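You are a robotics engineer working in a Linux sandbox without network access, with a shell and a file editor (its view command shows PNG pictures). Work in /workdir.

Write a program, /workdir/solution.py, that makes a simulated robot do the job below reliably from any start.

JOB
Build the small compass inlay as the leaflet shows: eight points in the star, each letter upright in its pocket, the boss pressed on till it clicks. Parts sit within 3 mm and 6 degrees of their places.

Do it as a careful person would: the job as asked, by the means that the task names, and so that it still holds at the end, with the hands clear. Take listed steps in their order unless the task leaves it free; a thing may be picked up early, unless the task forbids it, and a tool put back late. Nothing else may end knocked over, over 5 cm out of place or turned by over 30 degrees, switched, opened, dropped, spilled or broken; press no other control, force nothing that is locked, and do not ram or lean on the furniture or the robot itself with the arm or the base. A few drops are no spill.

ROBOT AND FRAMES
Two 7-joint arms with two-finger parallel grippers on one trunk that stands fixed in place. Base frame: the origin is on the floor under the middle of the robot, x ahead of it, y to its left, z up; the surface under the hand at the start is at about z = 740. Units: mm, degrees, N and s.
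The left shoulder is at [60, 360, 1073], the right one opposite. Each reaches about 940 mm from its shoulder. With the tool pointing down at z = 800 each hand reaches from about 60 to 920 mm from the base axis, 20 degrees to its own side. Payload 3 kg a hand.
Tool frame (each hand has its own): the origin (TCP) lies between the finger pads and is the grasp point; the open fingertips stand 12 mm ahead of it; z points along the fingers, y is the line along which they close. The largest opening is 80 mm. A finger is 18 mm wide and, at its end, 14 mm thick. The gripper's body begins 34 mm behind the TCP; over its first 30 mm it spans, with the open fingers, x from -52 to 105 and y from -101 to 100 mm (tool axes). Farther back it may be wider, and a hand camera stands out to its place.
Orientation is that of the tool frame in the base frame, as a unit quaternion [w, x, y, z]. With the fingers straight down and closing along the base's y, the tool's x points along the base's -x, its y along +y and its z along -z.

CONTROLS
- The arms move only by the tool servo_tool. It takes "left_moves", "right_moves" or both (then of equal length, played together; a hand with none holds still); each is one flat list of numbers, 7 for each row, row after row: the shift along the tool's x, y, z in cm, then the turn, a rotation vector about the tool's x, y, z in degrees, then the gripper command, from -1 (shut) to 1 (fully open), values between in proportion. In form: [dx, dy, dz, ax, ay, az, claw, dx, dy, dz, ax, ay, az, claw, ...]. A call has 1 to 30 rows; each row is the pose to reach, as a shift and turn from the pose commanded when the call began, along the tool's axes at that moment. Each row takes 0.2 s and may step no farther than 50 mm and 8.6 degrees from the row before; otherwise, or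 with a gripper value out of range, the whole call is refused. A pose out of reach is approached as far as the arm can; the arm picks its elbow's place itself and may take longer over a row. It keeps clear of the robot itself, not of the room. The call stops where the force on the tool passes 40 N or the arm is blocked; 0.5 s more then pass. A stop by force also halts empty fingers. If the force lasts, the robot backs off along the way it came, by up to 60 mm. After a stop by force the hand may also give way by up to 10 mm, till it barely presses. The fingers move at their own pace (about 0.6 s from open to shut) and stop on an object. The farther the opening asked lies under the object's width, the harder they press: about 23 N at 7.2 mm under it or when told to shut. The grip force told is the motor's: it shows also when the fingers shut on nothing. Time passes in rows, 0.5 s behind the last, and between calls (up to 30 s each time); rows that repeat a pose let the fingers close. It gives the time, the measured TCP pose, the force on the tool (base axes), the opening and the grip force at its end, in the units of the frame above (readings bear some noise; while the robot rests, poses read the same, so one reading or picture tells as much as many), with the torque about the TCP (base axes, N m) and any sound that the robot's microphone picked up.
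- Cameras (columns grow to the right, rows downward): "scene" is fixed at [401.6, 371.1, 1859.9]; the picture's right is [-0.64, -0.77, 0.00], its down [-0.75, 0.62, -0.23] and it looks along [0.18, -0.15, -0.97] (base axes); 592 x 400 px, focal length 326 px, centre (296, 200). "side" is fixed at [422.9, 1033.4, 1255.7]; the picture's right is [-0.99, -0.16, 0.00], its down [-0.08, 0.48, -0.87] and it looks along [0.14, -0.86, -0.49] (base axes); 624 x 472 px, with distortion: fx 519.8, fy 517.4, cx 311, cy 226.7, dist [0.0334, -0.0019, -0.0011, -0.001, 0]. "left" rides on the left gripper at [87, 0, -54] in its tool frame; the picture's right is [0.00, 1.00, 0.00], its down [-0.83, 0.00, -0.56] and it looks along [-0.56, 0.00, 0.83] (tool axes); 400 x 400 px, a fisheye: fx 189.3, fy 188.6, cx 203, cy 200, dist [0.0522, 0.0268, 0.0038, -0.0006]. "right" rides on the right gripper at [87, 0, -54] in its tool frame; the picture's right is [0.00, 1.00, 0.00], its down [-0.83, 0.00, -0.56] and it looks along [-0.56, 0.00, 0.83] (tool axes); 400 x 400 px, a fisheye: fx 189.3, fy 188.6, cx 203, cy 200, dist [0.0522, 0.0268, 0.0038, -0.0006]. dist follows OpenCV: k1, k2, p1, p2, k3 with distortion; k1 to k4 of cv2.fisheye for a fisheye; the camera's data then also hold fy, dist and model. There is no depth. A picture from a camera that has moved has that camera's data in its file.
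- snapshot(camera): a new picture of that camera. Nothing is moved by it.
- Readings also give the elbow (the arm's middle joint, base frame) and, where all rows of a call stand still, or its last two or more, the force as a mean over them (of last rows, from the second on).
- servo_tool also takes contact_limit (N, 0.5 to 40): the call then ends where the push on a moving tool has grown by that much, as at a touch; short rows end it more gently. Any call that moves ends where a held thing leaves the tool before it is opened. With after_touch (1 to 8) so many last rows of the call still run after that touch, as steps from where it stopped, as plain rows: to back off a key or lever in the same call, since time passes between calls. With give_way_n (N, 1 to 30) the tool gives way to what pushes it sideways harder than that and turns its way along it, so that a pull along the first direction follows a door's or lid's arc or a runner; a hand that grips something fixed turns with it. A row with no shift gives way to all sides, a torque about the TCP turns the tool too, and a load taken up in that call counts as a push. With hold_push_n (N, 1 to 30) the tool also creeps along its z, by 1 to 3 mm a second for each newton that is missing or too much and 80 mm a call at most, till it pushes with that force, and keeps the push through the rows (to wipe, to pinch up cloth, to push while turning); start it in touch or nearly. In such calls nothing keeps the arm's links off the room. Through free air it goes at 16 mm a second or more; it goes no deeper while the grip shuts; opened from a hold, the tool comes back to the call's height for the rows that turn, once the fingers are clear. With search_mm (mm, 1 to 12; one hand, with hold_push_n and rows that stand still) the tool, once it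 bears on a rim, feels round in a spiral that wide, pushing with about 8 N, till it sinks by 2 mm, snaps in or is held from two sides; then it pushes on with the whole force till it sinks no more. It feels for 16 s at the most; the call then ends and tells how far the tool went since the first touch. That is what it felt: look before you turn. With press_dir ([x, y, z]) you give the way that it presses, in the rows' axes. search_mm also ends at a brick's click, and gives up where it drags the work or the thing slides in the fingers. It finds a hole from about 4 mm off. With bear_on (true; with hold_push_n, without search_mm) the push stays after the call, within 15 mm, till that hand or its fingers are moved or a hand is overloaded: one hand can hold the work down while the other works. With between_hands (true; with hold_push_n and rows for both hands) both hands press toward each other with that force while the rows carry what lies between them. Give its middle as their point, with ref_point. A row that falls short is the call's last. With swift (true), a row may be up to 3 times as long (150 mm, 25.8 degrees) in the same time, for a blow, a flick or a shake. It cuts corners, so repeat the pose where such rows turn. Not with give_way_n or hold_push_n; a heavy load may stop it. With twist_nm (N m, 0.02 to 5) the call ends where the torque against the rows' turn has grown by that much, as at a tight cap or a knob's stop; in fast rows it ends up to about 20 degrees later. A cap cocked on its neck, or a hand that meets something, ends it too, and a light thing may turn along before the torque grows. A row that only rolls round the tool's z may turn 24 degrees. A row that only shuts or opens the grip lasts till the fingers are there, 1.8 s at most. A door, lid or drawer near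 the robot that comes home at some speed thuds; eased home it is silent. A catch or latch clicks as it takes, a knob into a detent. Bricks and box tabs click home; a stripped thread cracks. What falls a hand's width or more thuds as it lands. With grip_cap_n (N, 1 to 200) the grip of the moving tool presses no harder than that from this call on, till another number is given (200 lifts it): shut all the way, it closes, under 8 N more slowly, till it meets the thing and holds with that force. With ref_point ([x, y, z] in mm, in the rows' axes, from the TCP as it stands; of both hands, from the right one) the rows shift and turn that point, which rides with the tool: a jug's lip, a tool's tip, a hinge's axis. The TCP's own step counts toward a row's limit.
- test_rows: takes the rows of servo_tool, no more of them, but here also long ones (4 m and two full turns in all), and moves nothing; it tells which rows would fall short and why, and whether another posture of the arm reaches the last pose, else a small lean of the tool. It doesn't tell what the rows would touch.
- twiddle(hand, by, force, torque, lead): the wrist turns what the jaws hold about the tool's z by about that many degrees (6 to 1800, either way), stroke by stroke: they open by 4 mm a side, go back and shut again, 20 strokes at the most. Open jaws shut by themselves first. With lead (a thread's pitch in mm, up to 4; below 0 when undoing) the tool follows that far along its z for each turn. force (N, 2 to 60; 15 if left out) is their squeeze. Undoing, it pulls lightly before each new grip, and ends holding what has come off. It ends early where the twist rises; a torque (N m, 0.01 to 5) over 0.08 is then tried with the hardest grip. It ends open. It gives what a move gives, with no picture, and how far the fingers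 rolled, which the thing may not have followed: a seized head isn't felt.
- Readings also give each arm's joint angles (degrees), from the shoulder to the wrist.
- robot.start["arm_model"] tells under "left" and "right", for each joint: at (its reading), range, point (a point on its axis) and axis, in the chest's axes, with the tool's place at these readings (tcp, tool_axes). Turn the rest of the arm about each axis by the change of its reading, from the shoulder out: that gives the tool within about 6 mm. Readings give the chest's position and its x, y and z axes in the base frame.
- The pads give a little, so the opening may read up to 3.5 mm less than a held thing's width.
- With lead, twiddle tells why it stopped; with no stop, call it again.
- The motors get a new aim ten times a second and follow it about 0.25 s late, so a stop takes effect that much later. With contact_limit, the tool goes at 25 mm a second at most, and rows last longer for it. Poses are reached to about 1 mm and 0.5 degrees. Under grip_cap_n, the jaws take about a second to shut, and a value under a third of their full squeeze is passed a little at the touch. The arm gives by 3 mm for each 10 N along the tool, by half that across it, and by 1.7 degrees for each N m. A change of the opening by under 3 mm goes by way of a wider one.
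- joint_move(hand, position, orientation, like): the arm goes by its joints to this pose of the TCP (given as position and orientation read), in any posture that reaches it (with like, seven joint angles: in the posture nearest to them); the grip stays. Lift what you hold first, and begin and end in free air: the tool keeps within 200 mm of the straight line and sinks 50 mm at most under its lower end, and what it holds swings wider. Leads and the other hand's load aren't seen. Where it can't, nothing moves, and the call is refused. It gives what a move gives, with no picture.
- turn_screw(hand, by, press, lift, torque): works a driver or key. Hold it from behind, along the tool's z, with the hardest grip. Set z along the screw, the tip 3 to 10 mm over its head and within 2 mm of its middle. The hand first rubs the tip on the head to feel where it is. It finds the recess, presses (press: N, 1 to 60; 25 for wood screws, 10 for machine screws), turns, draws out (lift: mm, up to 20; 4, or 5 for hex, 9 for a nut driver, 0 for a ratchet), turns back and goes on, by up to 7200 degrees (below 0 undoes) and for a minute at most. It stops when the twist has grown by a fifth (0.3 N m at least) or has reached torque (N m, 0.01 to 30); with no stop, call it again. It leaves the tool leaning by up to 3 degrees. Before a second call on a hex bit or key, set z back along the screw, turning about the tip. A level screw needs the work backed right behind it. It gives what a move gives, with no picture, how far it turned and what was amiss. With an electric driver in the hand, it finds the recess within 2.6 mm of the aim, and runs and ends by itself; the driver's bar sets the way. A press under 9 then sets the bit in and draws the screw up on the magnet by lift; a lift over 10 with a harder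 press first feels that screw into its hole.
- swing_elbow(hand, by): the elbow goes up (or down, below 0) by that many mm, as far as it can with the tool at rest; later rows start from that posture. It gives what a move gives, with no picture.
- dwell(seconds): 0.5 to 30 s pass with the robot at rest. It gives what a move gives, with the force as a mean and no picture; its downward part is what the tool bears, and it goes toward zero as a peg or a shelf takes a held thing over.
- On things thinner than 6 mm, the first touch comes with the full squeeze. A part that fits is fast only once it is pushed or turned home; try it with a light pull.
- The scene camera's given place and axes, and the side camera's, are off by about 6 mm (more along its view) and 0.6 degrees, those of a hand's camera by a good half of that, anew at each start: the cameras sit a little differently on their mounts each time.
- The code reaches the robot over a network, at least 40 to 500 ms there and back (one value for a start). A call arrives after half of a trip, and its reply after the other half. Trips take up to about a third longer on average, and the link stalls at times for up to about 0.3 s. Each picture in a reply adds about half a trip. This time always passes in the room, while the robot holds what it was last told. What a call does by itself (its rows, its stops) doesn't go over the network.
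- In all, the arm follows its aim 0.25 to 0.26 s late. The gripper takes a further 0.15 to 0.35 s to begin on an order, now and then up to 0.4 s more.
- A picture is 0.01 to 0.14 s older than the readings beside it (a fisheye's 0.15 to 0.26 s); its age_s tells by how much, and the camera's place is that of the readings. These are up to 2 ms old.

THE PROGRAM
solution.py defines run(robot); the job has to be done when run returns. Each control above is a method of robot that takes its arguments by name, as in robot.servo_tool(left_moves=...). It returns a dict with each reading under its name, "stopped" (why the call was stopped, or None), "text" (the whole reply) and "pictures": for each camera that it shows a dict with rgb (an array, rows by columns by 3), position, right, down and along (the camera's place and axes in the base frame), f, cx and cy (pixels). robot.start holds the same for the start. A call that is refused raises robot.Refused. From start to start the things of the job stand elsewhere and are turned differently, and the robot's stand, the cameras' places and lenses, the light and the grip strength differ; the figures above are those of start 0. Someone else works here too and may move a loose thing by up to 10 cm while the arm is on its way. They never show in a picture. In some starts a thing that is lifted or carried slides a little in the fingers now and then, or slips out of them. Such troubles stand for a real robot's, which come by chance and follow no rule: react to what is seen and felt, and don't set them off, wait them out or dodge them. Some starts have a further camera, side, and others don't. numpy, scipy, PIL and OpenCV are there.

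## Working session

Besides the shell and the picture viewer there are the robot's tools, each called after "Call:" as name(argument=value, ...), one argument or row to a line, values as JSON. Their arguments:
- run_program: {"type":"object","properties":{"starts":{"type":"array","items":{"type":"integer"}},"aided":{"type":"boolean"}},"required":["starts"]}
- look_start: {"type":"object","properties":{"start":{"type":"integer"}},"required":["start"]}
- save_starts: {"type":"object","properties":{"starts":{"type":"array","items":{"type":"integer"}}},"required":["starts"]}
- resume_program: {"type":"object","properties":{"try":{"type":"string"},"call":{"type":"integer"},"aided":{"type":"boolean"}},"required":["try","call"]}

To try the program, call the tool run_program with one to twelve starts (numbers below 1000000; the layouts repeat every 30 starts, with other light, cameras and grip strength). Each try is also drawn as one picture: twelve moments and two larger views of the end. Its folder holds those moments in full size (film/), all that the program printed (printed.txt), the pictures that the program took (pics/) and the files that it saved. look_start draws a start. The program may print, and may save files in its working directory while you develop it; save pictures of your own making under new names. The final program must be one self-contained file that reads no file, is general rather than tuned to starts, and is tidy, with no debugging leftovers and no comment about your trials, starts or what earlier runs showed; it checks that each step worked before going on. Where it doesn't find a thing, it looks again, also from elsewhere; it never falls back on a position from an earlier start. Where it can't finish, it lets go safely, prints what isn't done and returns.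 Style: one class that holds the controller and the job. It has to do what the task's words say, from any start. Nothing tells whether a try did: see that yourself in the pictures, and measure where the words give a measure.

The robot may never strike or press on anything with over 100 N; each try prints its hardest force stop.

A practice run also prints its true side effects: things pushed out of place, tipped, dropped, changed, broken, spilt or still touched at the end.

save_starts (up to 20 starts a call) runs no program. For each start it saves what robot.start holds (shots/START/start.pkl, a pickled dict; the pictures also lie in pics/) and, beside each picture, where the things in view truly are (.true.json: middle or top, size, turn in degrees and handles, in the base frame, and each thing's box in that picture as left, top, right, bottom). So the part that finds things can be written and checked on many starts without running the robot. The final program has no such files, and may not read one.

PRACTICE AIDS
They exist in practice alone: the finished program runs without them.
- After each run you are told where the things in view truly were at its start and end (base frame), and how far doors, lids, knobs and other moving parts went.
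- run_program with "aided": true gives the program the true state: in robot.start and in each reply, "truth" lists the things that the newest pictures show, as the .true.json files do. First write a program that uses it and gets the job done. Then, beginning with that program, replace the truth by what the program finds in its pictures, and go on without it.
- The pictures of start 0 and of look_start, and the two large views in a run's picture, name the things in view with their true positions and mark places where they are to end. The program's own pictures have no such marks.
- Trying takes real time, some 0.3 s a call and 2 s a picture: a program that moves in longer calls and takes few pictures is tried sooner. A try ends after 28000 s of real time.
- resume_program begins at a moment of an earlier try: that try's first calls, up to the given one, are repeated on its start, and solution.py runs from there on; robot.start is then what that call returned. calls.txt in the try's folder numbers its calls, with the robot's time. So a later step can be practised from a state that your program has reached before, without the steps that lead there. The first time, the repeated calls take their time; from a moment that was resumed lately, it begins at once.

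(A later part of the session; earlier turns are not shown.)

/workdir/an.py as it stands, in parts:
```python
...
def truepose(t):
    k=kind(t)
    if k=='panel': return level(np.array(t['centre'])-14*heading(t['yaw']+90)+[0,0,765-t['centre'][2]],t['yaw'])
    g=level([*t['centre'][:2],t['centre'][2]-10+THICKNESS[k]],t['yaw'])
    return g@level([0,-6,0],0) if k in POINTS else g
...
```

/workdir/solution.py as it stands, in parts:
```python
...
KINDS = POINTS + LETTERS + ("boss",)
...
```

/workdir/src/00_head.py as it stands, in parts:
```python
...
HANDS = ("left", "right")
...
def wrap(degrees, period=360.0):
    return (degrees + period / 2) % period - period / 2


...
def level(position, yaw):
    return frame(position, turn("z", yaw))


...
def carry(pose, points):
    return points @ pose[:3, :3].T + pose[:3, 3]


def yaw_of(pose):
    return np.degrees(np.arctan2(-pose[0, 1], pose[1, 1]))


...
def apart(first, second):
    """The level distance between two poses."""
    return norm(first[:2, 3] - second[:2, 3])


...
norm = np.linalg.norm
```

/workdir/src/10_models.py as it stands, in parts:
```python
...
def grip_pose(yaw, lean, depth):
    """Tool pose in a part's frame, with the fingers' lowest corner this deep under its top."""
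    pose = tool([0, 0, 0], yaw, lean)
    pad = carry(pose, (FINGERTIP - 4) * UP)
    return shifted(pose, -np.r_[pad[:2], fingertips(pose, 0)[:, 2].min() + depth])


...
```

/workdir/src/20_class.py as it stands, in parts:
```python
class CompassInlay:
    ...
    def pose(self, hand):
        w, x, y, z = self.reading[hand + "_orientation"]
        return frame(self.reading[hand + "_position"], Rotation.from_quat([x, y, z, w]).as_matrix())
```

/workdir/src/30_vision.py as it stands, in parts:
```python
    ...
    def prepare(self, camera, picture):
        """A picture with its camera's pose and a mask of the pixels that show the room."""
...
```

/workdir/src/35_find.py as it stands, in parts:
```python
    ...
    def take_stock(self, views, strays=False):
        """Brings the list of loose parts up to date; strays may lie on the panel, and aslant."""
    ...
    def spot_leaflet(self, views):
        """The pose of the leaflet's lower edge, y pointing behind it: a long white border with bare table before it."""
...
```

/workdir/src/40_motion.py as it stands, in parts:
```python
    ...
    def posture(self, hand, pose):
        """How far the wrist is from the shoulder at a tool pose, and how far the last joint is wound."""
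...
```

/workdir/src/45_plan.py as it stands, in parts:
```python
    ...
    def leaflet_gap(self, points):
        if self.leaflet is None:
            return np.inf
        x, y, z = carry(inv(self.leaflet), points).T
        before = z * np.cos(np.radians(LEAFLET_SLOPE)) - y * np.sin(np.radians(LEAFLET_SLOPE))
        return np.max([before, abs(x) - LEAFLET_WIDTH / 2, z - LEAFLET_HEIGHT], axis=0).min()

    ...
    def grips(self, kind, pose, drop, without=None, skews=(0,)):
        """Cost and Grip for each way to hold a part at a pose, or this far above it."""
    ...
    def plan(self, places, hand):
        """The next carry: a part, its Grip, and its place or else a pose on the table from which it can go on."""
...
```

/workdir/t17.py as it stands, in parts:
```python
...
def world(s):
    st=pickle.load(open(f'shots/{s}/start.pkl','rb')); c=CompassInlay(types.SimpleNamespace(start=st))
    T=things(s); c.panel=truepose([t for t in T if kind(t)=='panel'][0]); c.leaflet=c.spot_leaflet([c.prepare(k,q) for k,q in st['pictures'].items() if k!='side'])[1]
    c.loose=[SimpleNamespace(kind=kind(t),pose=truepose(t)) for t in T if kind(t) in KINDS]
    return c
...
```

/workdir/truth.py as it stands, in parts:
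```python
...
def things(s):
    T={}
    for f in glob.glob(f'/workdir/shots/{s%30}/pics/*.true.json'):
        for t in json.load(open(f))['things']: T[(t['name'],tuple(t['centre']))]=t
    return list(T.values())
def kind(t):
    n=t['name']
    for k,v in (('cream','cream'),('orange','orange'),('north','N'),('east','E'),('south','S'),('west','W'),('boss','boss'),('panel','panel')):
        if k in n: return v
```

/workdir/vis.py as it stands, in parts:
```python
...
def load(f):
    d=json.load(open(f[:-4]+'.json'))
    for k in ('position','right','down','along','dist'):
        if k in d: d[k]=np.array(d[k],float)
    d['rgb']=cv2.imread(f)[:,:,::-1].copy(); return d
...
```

```bash
cd /workdir && cat exbase.py ex6.py build.py dev.py an.py t17.py
```

```text
import pickle
np.set_printoptions(suppress=True, precision=2, linewidth=200)
def kind_of(t):
    for k, v in (('cream','cream'),('orange','orange'),('north','N'),('east','E'),('south','S'),('west','W'),('boss','boss'),('panel','panel')):
        if k in t['name']: return v
def grasps(kind):
    if kind in POINTS: return [67.5, 112.5, 247.5, 292.5]
    return [0, 90, 180, 270]
class X(CompassInlay):
    log = []
    def look(self, camera, tag=''):
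        r = self.robot.snapshot(camera=camera); p = r['pictures'][camera]; self.truth = r.get('truth')
        self.log.append((tag, camera, p, {k: v for k, v in self.reading.items() if k not in ('pictures', 'text')}, self.truth))
        return self.prepare(camera, p)
    def say(self, h, tag, ref=None):
        r = self.reading; p = self.pose(h)[:3, 3]
        print('  ', tag, p if ref is None else (inv(ref) @ self.pose(h))[:3, 3], 'F', r.get(h + '_mean force', r[h + '_force']), 'w', r[h + '_width'], r['stopped'] and r['stopped'][:150], r.get('sound', ''))
    def calibrate(self, h, C):
        s = SIDE[h]; V = []
        for dx, dy, yaw, lean, z in ((20, -50 * s, 0, 0, 900), (-50, 0, -90 * s, 0, 870), (-40, 50 * s, -170 * s, 20, 880), (0, 70 * s, 50 * s, 0, 850)):
            self.move(h, tool([C[0] + dx, C[1] + dy, z], yaw, lean), rest=4); V.append(self.look(h, 'cal'))
        P, sc = self.spot_panel(V[:1], 765); P = self.face_north(V, P)
        self.panel, mis = self.fit_mount(h, V, P); print(h, 'cal', self.panel[:3, 3], yaw_of(self.panel), mis)
    def settle(self, h, goal, tol=0.5):
        for i in range(5):
            self.move(h, goal, rest=1)
            if norm((self.pose(h) - goal)[:3, 3]) < tol: break
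        print('   settle', i, (self.pose(h) - goal)[:3, 3], rotvec(self.pose(h) @ inv(goal)))
    def slot(self, name):
        if name in LETTERS: return level([*circle(130, 4, 90)['NWSE'.index(name)], 10], 0)
        if name == 'boss': return level([0, 0, 24], 0)
        return level([0, 0, 10], -45 * name) @ level([0, POINT_RADIUS + 0.9, 0], 0)
    def pick(self, h, kind, guess, slot, depth, tang=False):
        target = self.panel @ slot
        def cost(a):
            c = 0
            for P in (guess, target):
                span, roll = self.posture(h, P @ tool([0, 0, 5], a)); c += abs(roll + 45) / 100 + 100 * (abs(roll + 45) > 150) + 100 * (span > 714)
            if tang: c += 10 * abs((slot @ tool([0, 0, 0], a))[:2, 1] @ slot[:2, 3]) / 130
            return c
        a = min(grasps(kind), key=cost); G = tool([0, 0, FINGERTIP - depth], a); print(kind, 'grasp', a, cost(a))
        W = 38.9 if kind in POINTS else 32 if kind in LETTERS else 37
        self.move(h, at_height(self.aim[h], 850), at_height(guess @ G, 850), at_height(guess @ G, 812), opening=W + 18, rest=1); self.look(h, 'hover0'); self.robot.dwell(seconds=0.5)
        P, sup = self.fit([self.look(h, 'hover')], EDGES[kind], guess); print('   hover', (inv(guess) @ P)[:2, 3], sup)
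        self.settle(h, shifted(P @ G, 10 * UP), 1.0)
        self.move(h, P @ G, contact_limit=4, step=2); self.say(h, 'down', P)
        self.move(h, self.aim[h], rest=5, opening=0); self.say(h, 'shut', P)
        held = inv(self.pose(h)) @ P
        self.move(h, at_height(self.aim[h], 822), step=15, rest=1); self.say(h, 'lift')
        if abs(self.reading[h + '_width'] - W) > 4: raise RuntimeError('lost')
        return W, self.inhand(h, kind, held)
    def inhand(self, h, kind, held, v=None):
        v = v or self.look(h, 'held'); out = []
        for slack in ((3, 3, 0.3, 0.5, 0.5, 2), FREE):
            P, sup = self.fit([v], EDGES[kind], v['tool'] @ held, slack, (4, 3, 2, 1.5, 1.5)); d = inv(v['tool'] @ held) @ P
            print('   inhand', d[:3, 3], rotvec(d), round(sup, 2)); out.append(inv(v['tool']) @ P)
        return out[0]
    def over(self, h, kind, held, slot):
        self.move(h, at_height(self.panel @ slot @ inv(held), 822), rest=4, step=30)
        if self.reading[h + '_width'] < 20: raise RuntimeError('lost')
        v = self.look(h, 'over'); held = self.inhand(h, kind, held, v)
        self.hide(v, carry(v['tool'] @ held, corners(kind)), 2)
        for k, s in self.placed: self.hide(v, carry(self.panel @ s, corners(k)), 2)
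        P, sup = self.fit([v], EDGES['panel'], self.panel); d = inv(self.panel) @ P; print('   panel', d[:2, 3], round(yaw_of(d), 2), round(sup, 2))
        self.panel = level(P[:3, 3], yaw_of(P))
        return held
    def check(self, h, kind, slot):
        self.move(h, at_height(self.aim[h], 830), rest=4, step=20); v = self.look(h, 'check')
        P, sup = self.fit([v], EDGES[kind], self.panel @ slot); d = inv(self.panel @ slot) @ P
        print('   seated', d[:3, 3], rotvec(d), round(sup, 2)); self.placed.append((kind, slot))
    def part(self, kind, h):
        self.look('scene', 'scene'); side = SIDE[h]
        T = sorted([t for t in self.truth if kind_of(t) == kind and t['centre'][2] < 755], key=lambda t: -t['centre'][1] * side); t = T[0]
        g = level([*t['centre'][:2], 740 + THICKNESS[kind]], t['yaw'])
        return g @ level([0, -6, 0], 0) if kind in POINTS else g
    def note(self):
        print('     ', [l[:110] for l in self.reading['text'].split('\n')[1:] if not l.startswith(('left', 'right_', 'right j', 'clock', 'chest', 'stopped'))])
def one(c, h, kind, name):
    slot = c.slot(name); W, held = c.pick(h, kind, c.part(kind, h), slot, {'orange': 6.5, 'boss': 9}.get(kind, 8), kind in LETTERS)
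    held = c.over(h, kind, held, slot); S = c.panel @ slot
    at = lambda y, z: S @ level([0, y, z], 0) @ inv(held)
    if kind == 'cream':
        c.settle(h, at(-2.7, 13), 0.8)
        c.move(h, at(-2.7, 1), contact_limit=3, step=1.5); c.say(h, 'down', at(0, 0))
        c.move(h, at(3, 1), contact_limit=2, step=1); c.say(h, 'out', at(0, 0))
    else:
        y, z0, z1 = {'orange': (1.5, 23, 7), 'boss': (0, 12, 2)}.get(kind, (0, 13, 5))
        c.settle(h, at(y, z0), 0.8)
        c.move(h, at(y, z1), contact_limit=3, step=1.5); c.say(h, 'down', at(0, 0))
        c.move(h, c.aim[h], rest=3, hold_push_n=8 if kind != 'boss' else 20, search_mm=4); c.say(h, 'search', at(0, 0)); c.note()
    c.look(h, 'in')
    c.move(h, c.aim[h], opening=W + 6, rest=4)
    c.check(h, kind, slot)
def run(robot):
    c = X(robot); c.placed = []
    pan = [t for t in robot.start['truth'] if 'panel' in t['name']][0]
    C = np.array(pan['centre']) - 14 * heading(pan['yaw'] + 90)
    park = lambda h: c.move(h, at_height(c.aim[h], 950), tool([380, 480 * SIDE[h], 1020]))
    park('left'); c.calibrate('right', C); park('right'); c.calibrate('left', C); park('left')
    R, L = 'right', 'left'; last = None
    try:
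        for h, kind, name in ((R, 'cream', 2), (R, 'cream', 4), (L, 'cream', 0), (L, 'cream', 6), (L, 'orange', 7), (L, 'orange', 5), (R, 'orange', 1), (R, 'orange', 3), (R, 'N', 'N'), (R, 'W', 'W'), (L, 'E', 'E'), (L, 'S', 'S'), (R, 'boss', 'boss')):
            if last not in (None, h): park(last)
            last = h
            for k in range(3):
                try: one(c, h, kind, name); break
                except RuntimeError: park(h)
        park(last)
    finally:
        pickle.dump(c.log, open('log.pkl', 'wb'))
        print('.' * 1500)
import sys
from dev import source
open('/workdir/solution.py','w').write(source()+''.join(open(f).read() for f in sys.argv[1:]))
import pickle, types, glob, sys, time
import numpy as np
np.set_printoptions(suppress=True,precision=2,linewidth=200)
def source():
    return ''.join(open(f).read() for f in sorted(glob.glob('/workdir/src/[0-9]*.py')))
from dev import *
exec(source())
from truth import kind
def session(run):
    s=int(run.split('start')[1])%30
    st=pickle.load(open(f'shots/{s}/start.pkl','rb')); c=CompassInlay(types.SimpleNamespace(start=st))
    L=pickle.load(open(run+'/log.pkl','rb'))
    def view(i):
        c.reading=L[i][3]; return c.prepare(L[i][1],L[i][2])
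    for h in HANDS:
        V=[view(i) for i,l in enumerate(L) if l[0]=='cal' and l[1]==h]
        if V:
            P,sc=c.spot_panel(V[:1],765); P=c.face_north(V,P); c.panel,mis=c.fit_mount(h,V,P)
    return c,L,view
def truepose(t):
    k=kind(t)
    if k=='panel': return level(np.array(t['centre'])-14*heading(t['yaw']+90)+[0,0,765-t['centre'][2]],t['yaw'])
    g=level([*t['centre'][:2],t['centre'][2]-10+THICKNESS[k]],t['yaw'])
    return g@level([0,-6,0],0) if k in POINTS else g
def overlay(c,v,edges,P,size=120,sc=4,reach=1.5):
    sh=c.visible_edges(v,edges,P); px,n,stg=c.find_edges(v,sh,P,reach); pr=c.project(v,carry(P,sh['point']))
    m=np.round((pr.min(0)+pr.max(0))/2-size/2).astype(int).clip(0,400-size)
    im=cv2.resize(np.clip(v['rgb'][m[1]:m[1]+size,m[0]:m[0]+size,::-1]*1.5*(0.6+.4*v['mask'][m[1]:m[1]+size,m[0]:m[0]+size,None]),0,255).astype(np.uint8),None,fx=sc,fy=sc,interpolation=cv2.INTER_CUBIC)
    for p,q,s in zip(pr,px,stg):
        a=np.round((p-m+.5)*sc-.5).astype(int); b=np.round((q-m+.5)*sc-.5).astype(int)
        cv2.line(im,tuple(a),tuple(b),(0,255,0) if s>.1 else (0,255,255) if s>.03 else (255,0,255),1); im[a[1]%len(im),a[0]%len(im)]=255
    return im
from an import *
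from truth import things
def world(s):
    st=pickle.load(open(f'shots/{s}/start.pkl','rb')); c=CompassInlay(types.SimpleNamespace(start=st))
    T=things(s); c.panel=truepose([t for t in T if kind(t)=='panel'][0]); c.leaflet=c.spot_leaflet([c.prepare(k,q) for k,q in st['pictures'].items() if k!='side'])[1]
    c.loose=[SimpleNamespace(kind=kind(t),pose=truepose(t)) for t in T if kind(t) in KINDS]
    return c
if __name__=='__main__':
  for s in map(int,sys.argv[1:]):
    c=world(s); hand='left'; t0=time.time(); out=[]
    for step in STEPS:
        for n in range(10):
            places=[p for p in step if not any(p.name==q.name for q in c.seated)]
            if not places: break
            try: part,g,goal=c.plan(places,hand)
            except RuntimeError as e: out.append('FAIL '+places[0].name); break
            hand=g.hand; P=c.panel@goal.pose if isinstance(goal,Place) else goal
            s1=c.strain(hand,part.pose@grip_pose(g.yaw+g.skew,g.lean,g.depth)); s2=c.strain(hand,P@grip_pose(g.yaw,g.lean,g.depth))
            odd=g.lean or g.skew or s1>1.5 or s2>1.5 or g.depth<6.4 or not isinstance(goal,Place)
            if odd: out.append(f"{'' if isinstance(goal,Place) else 'RELAY '}{part.kind[0]} L{g.lean}{' k%d'%g.skew if g.skew else ''} d{g.depth:.0f} {s1:.1f}/{s2:.1f}")
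            if isinstance(goal,Place): c.loose=[p for p in c.loose if p is not part]; c.seated.append(goal)
            else: part.pose=goal
    print(s,round(time.time()-t0),len(c.seated),', '.join(out),flush=True)
```

View /workdir/start0/pics/000_side.png

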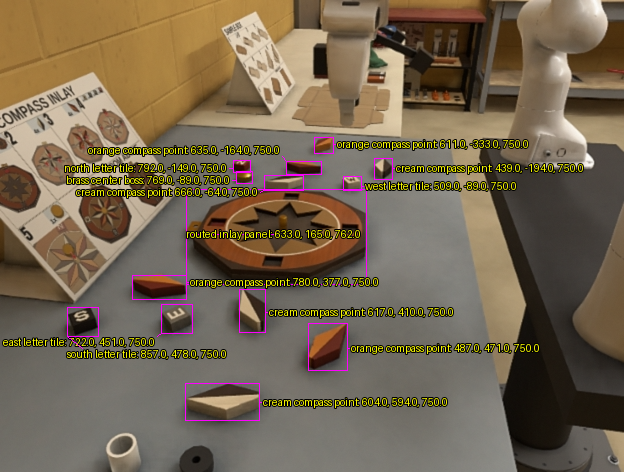

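```bash
cd /workdir && ls runs runs/010_start25 && cat runs/010_start25/printed.txt | head -90 && cat truth.py t1.py t12.py t13.py ov.py
```

```text
runs:
002_start1
004_start5
005_start5
006_start5
007_start0
007_start1
007_start11
007_start19
007_start23
007_start26
007_start3
007_start7
008_start25
009_start25
010_start25

runs/010_start25:
calls.txt
film
film.png
log.pkl
pics
printed.txt
solution.py
right cal [615.5   43.27 765.  ] -89.9590839428173 0.23317219479828563
left cal [615.72  43.32 765.  ] -90.09760174005844 0.23088035440572433
cream grasp 247.5 0.33355285618732666
   hover [-0.22  0.46] 0.8865512775544503
   settle 1 [0.66 0.36 0.  ] [0.02 0.16 0.04]
   down [0.63 1.58 3.3 ] F [-0.1, 0.6, -0.9] w 56.9 None 
   shut [0.42 1.5  3.5 ] F [-0.1, -0.07, -0.09] w 37.8 None 
   lift [ 790.8 -296.4  822. ] F [0.2, 0.6, -0.2] w 37.8 None 
   inhand [-0.25 -0.47 -0.14] [0.15 0.05 0.18] 0.82
   inhand [-0.79 -1.28 -1.59] [-1.41  1.11  0.51] 0.85
   inhand [ 0.26  0.84 -0.05] [ 0.02 -0.01 -0.55] 0.71
   inhand [-0.95 -1.45 -2.19] [-2.56  0.44  0.71] 0.83
   panel [ 0.5  -0.35] 0.15 0.97
   settle 1 [-0.12  0.32  0.29] [-0.07  0.02  0.02]
   down [-3.77  0.58  0.02] F [-0.5, -0.2, 0.3] w 37.8 None 
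   out [ 0.43 -0.47 -1.09] F [0.4, -0.1, 0.3] w 37.8 stopped in row 7 (right hand): the force on the tool changed by as much as was asked; the commanded pose now lies on the row's line, as far along as t 
   seated [-0.31  0.71 -0.  ] [ 0.   -0.   -0.01] 0.87
cream grasp 67.5 1.3810271389462239
   hover [-0.24 -0.2 ] 0.85
   settle 4 [-1.09  0.2   0.  ] [0.12 0.11 0.33]
   down [ 0.15 -0.47  3.9 ] F [-0.6, 0.4, -0.4] w 56.7 None 
   shut [ 0.02 -0.85  4.1 ] F [0.04, -0.01, 0.07] w 37.8 None 
   lift [ 661.9 -179.1  820.7] F [0.0, -0.1, 0.2] w 37.8 None 
   inhand [-0.26 -1.01  0.03] [ 0.09 -0.14 -0.24] 0.8
   inhand [ 1.09  1.53 -2.55] [ 2.09 -2.59  0.81] 0.92
   inhand [-0.15 -0.04  0.08] [ 0.13 -0.13  0.15] 0.85
   inhand [ 0.98  2.22 -2.1 ] [ 1.84 -2.18  1.1 ] 0.9
   panel [-0.22  0.35] 0.04 0.99
   settle 2 [-0.    0.1  -0.07] [-0.17  0.08  0.08]
   down [ 1.89 -0.12 -1.33] F [0.2, 0.2, -1.1] w 37.8 None 
   out [ 0.77 -0.74 -1.03] F [-0.8, 0.5, -0.6] w 37.8 stopped in row 4 (right hand): the force on the tool changed by as much as was asked; the commanded pose now lies on the row's line, as far along as t 
   seated [ 0.69 -0.27 -0.  ] [-0.    0.   -0.02] 0.73
cream grasp 67.5 0.6966850303673181
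   hover [-0.65 -0.14] 0.7802845266461372
   settle 1 [0.56 0.54 0.5 ] [-0. -0. -0.]
   down [ 0.18 -1.89  4.4 ] F [0.1, 0.5, -0.5] w 57.1 None 
   shut [ 0.24 -1.97  4.8 ] F [-0.22, -0.18, 0.13] w 37.7 None 
   lift [727.2 443.7 822.1] F [-0.3, 0.3, 0.6] w 37.7 None 
   inhand [ 0.88  0.01 -0.05] [-0.15 -0.11 -0.06] 0.75
   inhand [ 1.55  1.37 -1.23] [ 0.57 -1.35  0.47] 0.88
   inhand [-0.05 -0.01  0.02] [ 0.08 -0.09 -0.02] 0.79
   inhand [ 1.01  1.88 -1.83] [ 1.78 -1.53  1.02] 0.89
   panel [-0.32  0.24] -0.18 0.97
   settle 2 [-0.08  0.54  0.36] [ 0.21 -0.24 -0.09]
   down [ 3.82 -3.27  0.03] F [-0.1, -0.3, -0.7] w 37.7 None 
   out [ 0.32 -0.74 -0.16] F [-0.6, 0.4, -0.9] w 37.7 stopped in row 5 (left hand): the force on the tool changed by as much as was asked; the commanded pose now lies on the row's line, as far along as th 
   seated [ 0.39 -1.23 -0.  ] [-0.    0.    0.03] 0.77
cream grasp 292.5 0.9616294609432031
   hover [-0.06  0.14] 0.9402985074626866
   settle 2 [0.12 0.15 0.5 ] [0.   0.   0.03]
   down [ 1.6  -0.47  4.  ] F [0.1, -0.2, 0.0] w 57.0 None 
   shut [ 1.6  -0.47  4.1 ] F [-0.05, -0.05, -0.02] w 38.0 None 
   lift [570.4 249.4 821.9] F [-0.4, -0.2, 0.3] w 38.0 None 
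   inhand [ 1.41  0.04 -0.06] [-0.08 -0.05 -0.22] 0.79
   inhand [ 2.08 -0.43 -1.32] [-1.9  -0.8  -0.74] 0.9
   inhand [-0.02 -1.02 -0.15] [ 0.06 -0.05  0.21] 0.81
   inhand [ 0.84 -0.77 -1.67] [-1.85 -1.65 -0.38] 0.9
   panel [-0.    0.12] -0.04 0.98
   settle 0 [ 0.69 -0.08  0.36] [ 0.14 -0.07 -0.24]
   down [-3.52 -0.6  -0.46] F [0.6, 0.0, -0.6] w 38.0 None 
   out [-0.29 -0.03 -1.76] F [-0.1, -0.9, 0.3] w 38.0 stopped in row 5 (left hand): the force on the tool changed by as much as was asked; the commanded pose now lies on the row's line, as far along as th 
   seated [-0.75  1.5  -0.  ] [ 0.    0.   -0.18] 0.8
orange grasp 247.5 1.0018607899359857
   hover [0.12 0.31] 0.9104477611940298
   settle 2 [-0.59 -0.62 -0.4 ] [-0.13 -0.09  0.02]
   down [ 0.77 -0.72  4.4 ] F [-1.0, 0.0, 0.0] w 56.6 None 
   shut [ 0.97 -0.73  4.5 ] F [0.0, -0.02, 0.12] w 37.8 None 
   lift [498.1 443.  821.9] F [-0.3, 0.2, 0.1] w 37.8 None 
   inhand [ 0.78 -0.76 -0.05] [-0.06  0.08 -0.06] 0.9
   inhand [ 0.4  -1.37 -0.84] [-0.77 -0.79  0.4 ] 0.91
   inhand [ 0.04 -0.05  0.  ] [ 0.04 -0.06  0.14] 0.82
   inhand [-0.33 -0.74 -0.63] [-0.49 -1.69  0.51] 0.82
   panel [ 0.07 -0.24] 0.07 0.99
   settle 4 [-0.56  0.67 -0.28] [-0.19  0.07  0.35]
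   down [ 1.19 -0.31 -9.12] F [-1.1, 1.3, -0.8] w 37.8 stopped in row 11 (left hand): the force on the tool changed by as much as was asked; the commanded pose now lies on the row's line, as far along as t 
   search [-1.31 -0.8  -7.32] F [-1.79, 0.28, 6.9] w 37.8 stopped in row 4 (left hand): it sank and bears again, or is held from two sides; the commanded pose is now the measured one 
      ['the left tool went since the first touch: [-2.4, -0.4, -1.4]']
   seated [ 0.04 -0.93  0.  ] [-0.   -0.   -0.18] 0.7
orange grasp 247.5 1.4148429297366887
   hover [-0.51 -0.79] 0.9303482587064676
   settle 2 [ 0.61 -0.29 -0.3 ] [ 0.    0.11 -0.26]
   down [ 1.23 -0.38  5.7 ] F [1.0, 0.4, 0.7] w 56.7 None 
   shut [ 1.29 -0.51  5.6 ] F [-0.08, 0.05, 0.15] w 37.9 None 
   lift [840.5 308.  823.9] F [0.0, -0.3, -0.7] w 37.9 None 
   inhand [ 1.39 -0.46 -0.13] [ 0.19 -0.04  0.84] 0.84
   inhand [ 1.05 -1.53 -0.79] [-0.   -0.85  0.74] 0.87
   inhand [-0.24  0.05  0.05] [-0.13 -0.02 -0.37] 0.82
   inhand [-0.68 -0.54 -0.74] [-1.12 -1.43  0.19] 0.9
   panel [-0.17  0.04] -0.04 0.99
   settle 2 [-0.09 -0.41  0.5 ] [ 0.13 -0.04  0.1 ]
import json,glob,numpy as np
def things(s):
    T={}
    for f in glob.glob(f'/workdir/shots/{s%30}/pics/*.true.json'):
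        for t in json.load(open(f))['things']: T[(t['name'],tuple(t['centre']))]=t
    return list(T.values())
def kind(t):
    n=t['name']
    for k,v in (('cream','cream'),('orange','orange'),('north','N'),('east','E'),('south','S'),('west','W'),('boss','boss'),('panel','panel')):
        if k in n: return v
from dev import *
exec(source())
from truth import things, kind
for s in range(30):
    st=pickle.load(open(f'shots/{s}/start.pkl','rb')); c=CompassInlay(types.SimpleNamespace(start=st))
    V=[c.prepare(k,p) for k,p in st['pictures'].items() if k!='side']
    P,sc=c.spot_panel(V,765); t=[t for t in things(s) if kind(t)=='panel'][0]; C=np.array(t['centre'])-14*heading(t['yaw']+90)
    P=c.face_north(V,P)
    print(s,(P[:3,3]-C)[:2],round(wrap(yaw_of(P)-t['yaw']),1),round(sc,2),end=' | ')
print()
cal={}
for s in (0,1,3,7,11,19,23,26):
    st=pickle.load(open(f'shots/{s}/start.pkl','rb')); c=CompassInlay(types.SimpleNamespace(start=st))
    L=pickle.load(open(f'runs/007_start{s}/log.pkl','rb'))
    for h in HANDS:
        V=[c.prepare(h,l[2]) for l in L if l[0]=='cal' and l[1]==h]
        t0=time.time(); P,sc=c.spot_panel(V[:1],765); P,sup=c.fit(V[:1],EDGES['panel'],P); P=c.face_north(V,P)
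        P,mis=c.fit_mount(h,V,P); D=inv(c.nominal_mount[h])@c.mount[h]
        print(s,h,round(sc,2),round(sup,2),P[:3,3],round(yaw_of(P),2),round(mis,2),D[:3,3],rotvec(D),c.camera_offset[h],round(time.time()-t0,1))
        cal[s,h]=c.mount[h]
pickle.dump(cal,open('cal.pkl','wb'))
from an import *
from truth import things
cal=pickle.load(open('cal.pkl','rb')); R=[]
for s in (0,1,3,7,11,19,23,26):
    st=pickle.load(open(f'shots/{s}/start.pkl','rb')); c=CompassInlay(types.SimpleNamespace(start=st))
    for h in HANDS: c.mount[h]=cal[s,h]
    L=pickle.load(open(f'runs/007_start{s}/log.pkl','rb')); T=[t for t in things(s) if kind(t) in KINDS]; t0=time.time()
    for i,l in enumerate(L):
        if l[0]!='survey': continue
        c.reading=l[3]; v=c.prepare(l[1],l[2])
        for k in sys.argv[1:]:
            for like,sup,P,raw in c.sightings(v,k,[*v['tool'][:2,3],740+THICKNESS[k]],300):
                j=min(range(len(T)),key=lambda j:norm(truepose(T[j])[:2,3]-P[:2,3])); g=truepose(T[j]); d=norm(g[:2,3]-P[:2,3])
                ok=d<8 and kind(T[j])==k and abs(wrap(yaw_of(P)-yaw_of(g),PERIOD[k]))<10
                R.append((s,i,k,ok,j,like,sup,raw,d,kind(T[j]),P[:2,3]))
    print(s,time.time()-t0,[(kind(t),t['centre']) for j,t in enumerate(T) if not any(r[0]==s and r[3] and r[4]==j for r in R)])
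pickle.dump(R,open('R.pkl','wb'))
for k in sys.argv[1:]:
    best={}
    for r in R:
        if r[2]==k and r[3]: best[r[0],r[4]]=min(best.get((r[0],r[4]),(9,)),(r[5]+1-r[6],r[5],r[6],r[7],r[8]))
    B=np.array(list(best.values())); print(k,'true best: median',np.median(B,0),'worst',B[B[:,0].argmax()])
    F=sorted([r for r in R if r[2]==k and not r[3]],key=lambda r:r[5]+1-r[6])[:4]
    for r in F: print('    false',r[0],r[1],np.array([r[5]+1-r[6],*r[5:9]]),r[9],r[10])
from an import *
from truth import things
cal=pickle.load(open('cal.pkl','rb'))
for s in range(30):
    st=pickle.load(open(f'shots/{s}/start.pkl','rb')); c=CompassInlay(types.SimpleNamespace(start=st)); c.table=740
    p=truepose([t for t in things(s) if kind(t)=='panel'][0])
    VV=[[c.prepare(k,q) for k,q in st['pictures'].items() if k!='side']]
    if (s,'left') in cal:
        V=[]
        for l in pickle.load(open(f'runs/007_start{s}/log.pkl','rb')):
            if l[0] in('survey','scene'): c.reading=l[3]; V.append(c.prepare(l[1],l[2]))
        VV+=[V[:-1],V[-1:]]
    for V in VV:
        sc,F=c.spot_leaflet(V)
        if F is None: print('none'); continue
        print(s,round(float(sc),2),F[:2,3],round(yaw_of(F)),carry(inv(F),p[:3,3])[:2].round(),end=' | ')
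    print()
from dev import *
exec(source())
from mont import mont
L=pickle.load(open(sys.argv[1]+'/log.pkl','rb'))
print([(i,l[0]) for i,l in enumerate(L)])
ims=[]
for i in map(int,sys.argv[2:]):
    im=L[i][2]['rgb'][20:340,:,::-1].copy(); cv2.putText(im,f'{i} {L[i][0]}',(3,12),0,.45,(0,255,0),1); ims.append(im)
if ims: mont(ims,'v/a.png',4 if len(ims)>6 else 3,1.0)
```

```bash
cd /workdir && time python t1.py && cat > t18.py <<'EOF'
from an import *
from truth import things
cal=pickle.load(open('cal.pkl','rb'))
CompassInlay.open_places=lambda self:[p for p in PLACES if not any(p.name==q.name for q in self.seated)]
for s in map(int,sys.argv[1:]):
    st=pickle.load(open(f'shots/{s}/start.pkl','rb')); c=CompassInlay(types.SimpleNamespace(start=st))
    for h in HANDS: c.mount[h]=cal[s,h]
    L=pickle.load(open(f'runs/007_start{s}/log.pkl','rb')); T=[t for t in things(s) if kind(t) in KINDS]; t0=time.time()
    c.panel=truepose([t for t in things(s) if kind(t)=='panel'][0]); V=[]
    for l in L:
        if l[0]=='survey': c.reading=l[3]; V.append(c.prepare(l[1],l[2]))
    c.leaflet=c.spot_leaflet([c.prepare('scene',st['pictures']['scene'])])[1]
    c.take_stock(V); out=[]
    for p in c.loose:
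        t=min(T,key=lambda t:apart(truepose(t),p.pose)); g=truepose(t)
        out.append(f"{p.kind[0]}{'' if kind(t)==p.kind else '!!'} {apart(g,p.pose):.1f}/{wrap(yaw_of(g)-yaw_of(p.pose),PERIOD[p.kind]):.0f}/{p.doubt:.2f}")
    print(s,len(V),round(time.time()-t0,1),len(c.loose),', '.join(out))
EOF
python t18.py 0 1 3 7 11 19 23 26
```

```text
0 [0.97 2.98] 2.1 0.75 | 1 [5. 0.] 1.5 0.76 | 2 [ 0. -1.] -0.5 0.74 | 3 [ 4.   -2.76] -0.3 0.69 | 4 [ 2.98 -1.27] -0.8 0.7 | 5 [-1.02 -0.73] 2.3 0.74 | 6 [1.99 1.51] 0.1 0.79 | 7 [ 1. -4.] 0.2 0.83 | 8 [ 3. -1.] -1.8 0.65 | 9 [0. 3.] 0.8 0.75 | 10 [3.97 2.98] 2.4 0.62 | 11 [7. 0.] -0.1 0.65 | 12 [2. 2.] -0.7 0.72 | 13 [-2.  1.] 0.1 0.78 | 14 [-3. -2.] -0.0 0.73 | 15 [0.97 1.02] 2.5 0.75 | 16 [ 1.   -1.76] -1.6 0.67 | 17 [1.99 7.51] -1.1 0.59 | 18 [6. 2.] -0.0 0.77 | 19 [-1.27  0.98] 0.7 0.66 | 20 [ 4.97 -0.98] 3.2 0.76 | 21 [-0.01  1.51] -3.1 0.6 | 22 [-0.01 -0.49] 2.7 0.8 | 23 [6. 3.] 0.8 0.81 | 24 [ 1. -3.] 0.6 0.6 | 25 [4. 4.] 0.9 0.73 | 26 [ 0.99 -2.49] 2.5 0.61 | 27 [-3. -3.] 2.1 0.66 | 28 [-4.01  0.49] -1.4 0.75 | 29 [-1.03  6.02] 0.3 0.77 | 
0 left 0.84 0.65 [618.6  163.66 764.98] -86.24 0.27 [ 0.52 -1.59 -2.52] [-0.11 -0.48  0.66] [-0.9 -0.3 -0.8] 0.3
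0 right 0.8 0.8 [618.37 163.4  765.03] -86.0 0.23 [-1.01  0.79  2.29] [-0.01 -0.19  0.04] [-0.3  0.1  0.3] 0.3
1 left 0.81 0.98 [713.66  31.67 764.95] -89.75 0.33 [-0.61 -3.79 -2.53] [-0.13 -0.12  0.23] [ 0.9  0.5 -0.7] 0.3
1 right 0.82 0.97 [713.86  31.88 765.03] -89.94 0.34 [-0.7  -0.7  -0.32] [ 0.32 -0.51  0.36] [0.3 0.2 0.2] 0.3
3 left 0.84 0.92 [711.42 109.48 764.97] -88.23 0.35 [ 1.66 -0.94 -2.52] [ 0.44  0.14 -0.01] [-0.7  0.7 -1.2] 0.3
3 right 0.83 0.96 [710.78 109.03 764.98] -87.23 0.33 [-2.19 -1.26 -1.69] [ 0.24  0.43 -1.58] [0.1 0.3 0.4] 0.3
7 left 0.76 0.23 [734.   133.51 765.  ] -90.1 inf [-0.  0.  0.] [ 0.  0. -0.] [-0.4  0.9 -1. ] 0.2
7 right 0.56 0.5 [665.97 173.86 765.  ] -86.51 0.19 [-3.14  1.31 -2.09] [-0.53  1.14 -1.44] [0.  0.3 0.1] 0.3
11 left 0.8 0.44 [733.82  35.11 765.01] -89.83 0.33 [ 0.53 -3.62 -0.03] [ 0.04  0.01 -0.19] [-0.4 -1.2 -1.1] 0.3
11 right 0.81 0.97 [733.47  35.12 765.03] -89.96 0.26 [0.06 1.7  1.41] [0.06 0.34 0.05] [-0.1 -0.6  0.7] 0.3
19 left 0.81 0.96 [600.34  28.01 765.02] -2.87 0.41 [-0.43  0.69  1.33] [-0.07 -0.05 -0.32] [ 0.9 -0.1 -0.9] 0.3
19 right 0.73 0.35 [600.22  27.7  765.  ] -2.73 0.36 [2.24 0.48 7.67] [-0.28  0.   -0.03] [ 0.5 -0.3  0.4] 0.3
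23 left 0.81 0.33 [683.15  35.04 765.  ] -90.19 0.3 [ 4.87 -0.22 -4.4 ] [-0.14 -0.37  0.09] [ 0.  -0.7 -0.9] 0.3
23 right 0.82 0.98 [682.62  35.08 765.01] -90.02 0.23 [ 1.51 -4.24 -2.19] [-0.08 -0.47 -0.1 ] [ 0.2 -0.3  0.3] 0.3
26 left 0.77 0.37 [624.87  94.76 765.  ] -92.14 0.28 [ 3.06 -0.36  4.98] [-0.08  0.23  0.08] [ 0.8  0.9 -1.1] 0.3
26 right 0.77 0.43 [624.78  94.49 765.01] -91.82 0.35 [-2.96 -1.61  3.81] [-0.39 -0.03 -0.2 ] [0.4 0.1 0.4] 0.3
0 6 18.8 13 c 0.2/1/0.05, c 0.4/-0/0.06, c 1.5/1/0.07, c 0.7/0/0.07, N 0.5/-0/0.08, o 1.1/0/0.09, o 1.0/-0/0.10, o 0.7/1/0.10, o 1.3/0/0.11, W 0.1/-0/0.14, S 1.3/1/0.17, E 1.7/0/0.23, b 0.8/-0/0.32
1 6 18.3 13 o 0.1/0/0.07, o 1.5/1/0.09, c 0.8/-0/0.11, N 0.3/0/0.12, o 0.1/1/0.13, c 0.1/0/0.14, c 1.7/0/0.16, o 0.6/-1/0.16, S 0.9/0/0.16, c 0.5/0/0.22, W 0.3/0/0.35, b 0.7/-0/0.38, E 1.1/0/0.42
3 6 18.4 13 o 3.9/-1/0.04, c 0.8/-1/0.10, N 4.5/-2/0.10, o 2.5/-1/0.11, c 3.3/-1/0.11, c 1.3/-0/0.13, o 0.8/-0/0.14, o 0.6/-0/0.15, S 0.2/-0/0.15, c 5.3/-1/0.17, W 4.3/-2/0.18, E 0.9/-0/0.33, b 4.5/0/0.34
7 6 18.8 13 o 2.2/-2/0.07, o 1.5/-2/0.10, c 8.8/-2/0.12, N 1.7/-2/0.13, o 3.4/-0/0.13, c 3.8/0/0.13, o 3.0/-0/0.15, c 3.1/-0/0.17, W 4.7/-2/0.18, S 0.5/-1/0.18, c 9.4/-2/0.21, E 2.2/-0/0.27, b 3.9/-0/0.33
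11 6 18.2 13 c 1.9/-1/0.06, c 1.1/0/0.06, o 1.8/-0/0.09, o 1.6/-0/0.11, N 0.3/0/0.12, o 1.2/-0/0.12, W 0.6/1/0.14, o 1.9/-1/0.16, c 2.0/0/0.17, E 2.2/-0/0.18, c 0.4/-0/0.19, S 1.9/-1/0.23, b 0.9/0/0.37
19 6 17.5 13 c 0.2/-0/0.05, N 0.9/-0/0.06, c 0.7/-1/0.08, o 0.7/0/0.09, o 0.8/0/0.09, o 0.8/0/0.10, o 0.8/0/0.11, c 2.4/-0/0.14, S 0.9/-1/0.14, c 0.9/-0/0.15, E 1.1/0/0.20, b 1.5/0/0.38, W 0.5/1/0.41
23 6 17.4 13 c 0.3/0/0.06, c 1.2/0/0.08, o 1.2/-0/0.09, o 0.6/-0/0.10, o 0.9/0/0.11, c 1.5/0/0.11, o 0.9/-0/0.11, S 0.4/0/0.14, N 0.9/1/0.15, c 0.7/1/0.17, W 1.9/-0/0.27, E 1.0/-1/0.27, b 0.5/0/0.46
26 6 17.3 13 o 0.3/0/0.07, c 3.3/0/0.09, c 1.6/0/0.10, N 0.6/0/0.10, o 1.1/1/0.14, c 1.6/-1/0.14, S 1.0/0/0.15, o 0.3/0/0.15, W 1.0/-1/0.18, c 0.6/-0/0.21, E 1.0/-0/0.23, o 1.0/0/0.24, b 1.1/0/0.31
real	0m8.799s
user	0m10.804s
sys	0m0.224s
```

```bash
cd /workdir && cat > t19.py <<'EOF'
from t17 import *
print({t['centre'][2] for s in range(30) for t in things(s) if kind(t) in ('N','panel')})
c=world(1); c.seated=list(PLACES[:8]); print(c.panel[:3,3],c.leaflet[:3,3],yaw_of(c.leaflet))
P=c.panel@PLACES[8].pose
for h in HANDS:
  for yaw in (0,90,180,270):
    for lean in (-10,20,28,34,40):
        T=P@grip_pose(yaw,lean,8); sp,ro=c.posture(h,T)
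        if sp<730: print(h,yaw,lean,round(sp),round(ro),round(c.leaflet_gap(carry(T,HAND_SHELL))),c.grips('N',P,6.5).get((h,yaw,lean)))
c.loose=[p for p in c.loose if p.kind=='N']
for i in range(3):
    part,g,goal=c.plan([PLACES[8]],'left'); print(part.pose[:3,3],g,goal if isinstance(goal,Place) else (goal[:3,3],yaw_of(goal)))
    if isinstance(goal,Place): break
    part.pose=goal
EOF
python t19.py; tail -n 32 runs/010_start25/printed.txt | cut -c1-190 | head -31; sed -n 1,3p runs/010_start25/calls.txt | cut -c1-200
```

```text
{762.0, 750.0}
[714.  32. 765.] [958. -30. 740.] -89.99999999999999
left 270 20 710 -148 90 (np.float64(1.9526145263844366), Grip(hand='left', yaw=270, lean=20, skew=0, depth=14.0))
left 270 28 694 -139 106 (1.2544000000000002, Grip(hand='left', yaw=270, lean=28, skew=0, depth=14.8))
left 270 34 688 -126 119 (1.8496000000000004, Grip(hand='left', yaw=270, lean=34, skew=0, depth=15.4))
left 270 40 689 -106 131 (2.5600000000000005, Grip(hand='left', yaw=270, lean=40, skew=0, depth=16.0))
right 270 28 721 -140 106 None
right 270 34 713 -130 119 (np.float64(3.511824624034808), Grip(hand='right', yaw=270, lean=34, skew=0, depth=15.4))
right 270 40 708 -117 131 (np.float64(3.693029629297704), Grip(hand='right', yaw=270, lean=40, skew=0, depth=16.0))
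[ 476. -367.  760.] Grip(hand='right', yaw=0, lean=0, skew=0, depth=12.0) (array([ 515.41, -166.59,  760.  ]), np.float64(-0.0))
[ 515.41 -166.59  760.  ] Grip(hand='left', yaw=0, lean=0, skew=0, depth=12.0) (array([ 515.41, -166.59,  760.  ]), np.float64(-0.0))
[ 515.41 -166.59  760.  ] Grip(hand='left', yaw=0, lean=0, skew=0, depth=12.0) (array([ 515.41, -166.59,  760.  ]), np.float64(-0.0))
   hover [0.51 0.6 ] 0.9098122760126021
   settle 2 [-0.56 -0.68  0.2 ] [ 0.11 -0.04  0.08]
   down [-1.22  0.76  7.1 ] F [-0.3, 0.0, 0.2] w 50.2 None 
   shut [-1.28  0.84  7.3 ] F [0.04, -0.08, 0.14] w 30.9 None 
   lift [609.3 368.7 823.8] F [-1.2, -0.2, -0.3] w 30.9 None 
   inhand [-1.17 -0.01 -0.06] [ 0.01 -0.02  0.14] 0.92
   inhand [-1.16 -0.2  -0.21] [-0.07 -0.28  0.32] 0.92
   inhand [ 0.   -0.08 -0.05] [-0.02 -0.03 -0.02] 0.85
   inhand [ 0.02 -0.29 -0.2 ] [-0.17 -0.36  0.25] 0.85
   panel [ 0.48 -0.22] -0.15 1.0
   settle 1 [-0.41  0.15  0.05] [-0.05  0.24  0.01]
   down [-0.21 -0.05 -5.25] F [-0.7, -0.6, -0.1] w 30.9 None 
   search [-0.61 -0.64  0.25] F [0.84, -0.02, 7.44] w 30.9 None 
      ['the left tool went since the first touch: [-0.5, 0.4, -0.1]']
   seated [-0.59 -0.38  0.  ] [-0.   -0.   -1.28] 0.84
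boss grasp 180 0.18519132715782774
   hover [1.35 0.23] 0.9313725490196079
   settle 4 [-0.02 -0.5  -0.8 ] [ 0.26 -0.01 -0.05]
   down [-1.3   0.43  1.8 ] F [0.0, -0.3, 0.7] w 55.1 None 
   shut [-0.74  0.25  1.7 ] F [-0.08, 0.04, 0.05] w 37.1 None 
   lift [ 684.6 -405.2  822.9] F [-0.9, 0.4, -0.6] w 37.1 None 
   inhand [-0.26  0.09  0.1 ] [-0.03  0.13  0.01] 0.97
   inhand [0.53 0.17 0.77] [-0.56  0.2   0.65] 0.97
   inhand [-0.03  0.23  0.03] [ 0.05  0.04 -0.  ] 0.88
   inhand [0.34 0.18 0.36] [ 0.17  0.09 -0.25] 0.85
   panel [-0.35 -0.94] 3.72 0.89
   settle 1 [ 0.05  0.04 -0.38] [-0.05  0.1  -0.02]
   down [ 0.17 -0.14 -2.12] F [0.2, -0.2, -0.8] w 37.1 None 
   search [-0.03 -0.36  0.78] F [-1.37, -2.87, 8.51] w 37.1 stopped in row 4 (right hand): it sank and bears again, or is held from two sides; the commanded pose is now the measured one 
      ['the right tool went since the first touch: [-0.2, 0.0, -2.4]', 'heard: snap']
   seated [0.04 0.39 0.  ] [ 0.    0.   -2.59] 0.73
1 2.8 s servo_tool
2 6.1 s servo_tool
3 6.2 s snapshot
```

```bash
cd /workdir && cat > t20.py <<'EOF'
from t17 import *
c=world(4)
for lean in (0,10,20,30,35,40,45,50,55,60):
    out=[]
    for yaw in (180,150,120):
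        for d in np.arange(930,700,-1):
            T=level([60+d,360,760],0)@grip_pose(yaw,lean,0)
            if c.posture('left',T)[0]<=716: break
        out.append((d,round(c.posture('left',T)[1])))
    print(lean,out,carry(T,HAND_SHELL)[:,2].min().round(1))
for s in range(30):
    c=world(s)
    for p in c.loose:
        d={h:norm(p.pose[:2,3]-c.shoulder[h][:2]) for h in HANDS}; h=min(d,key=d.get)
        if d[h]>850:
            o=p.pose[:2,3]-c.shoulder[h][:2]
            print(s,p.kind,p.pose[:2,3].round(),h,round(d[h]),'base',round(norm(p.pose[:2,3])),'rel yaw',round(wrap(yaw_of(p.pose)-np.degrees(np.arctan2(o[1],o[0])))),'leaf',round(c.leaflet_gap(p.pose[None,:3,3])),'nn',round(min(apart(p.pose,q.pose) for q in c.loose if q is not p)))
EOF
python t20.py
```

```text
0 [(np.int64(797), -180), (np.int64(797), -210), (np.int64(797), 120)] 806.3
10 [(np.int64(831), -180), (np.int64(826), -214), (np.int64(814), 113)] 799.9
20 [(np.int64(859), -180), (np.int64(851), -220), (np.int64(827), 106)] 792.2
30 [(np.int64(881), -180), (np.int64(870), 131), (np.int64(836), 97)] 783.6
35 [(np.int64(888), -180), (np.int64(877), 125), (np.int64(840), 92)] 779.0
40 [(np.int64(894), -180), (np.int64(882), 117), (np.int64(842), 87)] 774.3
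45 [(np.int64(897), -180), (np.int64(885), 107), (np.int64(844), 83)] 769.4
50 [(np.int64(898), -180), (np.int64(885), 93), (np.int64(845), 78)] 764.5
55 [(np.int64(863), -180), (np.int64(883), 78), (np.int64(845), 74)] 759.5
60 [(np.int64(878), -180), (np.int64(884), 68), (np.int64(844), 69)] 754.6
3 cream [936. 378.] left 876 base 1010 rel yaw -76 leaf 94 nn 163
3 boss [ 926. -231.] right 875 base 954 rel yaw 170 leaf 95 nn 103
4 orange [890. -58.] right 883 base 891 rel yaw -24 leaf 79 nn 99
5 orange [ 910. -324.] right 850 base 966 rel yaw -120 leaf 139 nn 151
7 cream [ 919. -196.] right 874 base 939 rel yaw 162 leaf 136 nn 99
10 W [ 912. -278.] right 856 base 953 rel yaw -89 leaf 162 nn 205
15 boss [ 896. -198.] right 852 base 918 rel yaw 56 leaf 130 nn 174
16 orange [ 912. -376.] right 852 base 987 rel yaw -54 leaf 251 nn 171
19 W [ 915. -328.] right 856 base 972 rel yaw 47 leaf 179 nn 107
21 orange [913. 318.] left 855 base 967 rel yaw 27 leaf 91 nn 109
22 cream [911. 475.] left 859 base 1028 rel yaw 4 leaf 67 nn 73
22 W [882. -73.] right 871 base 885 rel yaw 94 leaf 61 nn 68
24 cream [927. 303.] left 869 base 975 rel yaw -113 leaf 67 nn 156
26 cream [899. 559.] left 863 base 1059 rel yaw -121 leaf 263 nn 124
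28 boss [ 911. -273.] right 855 base 951 rel yaw -157 leaf 213 nn 147
```

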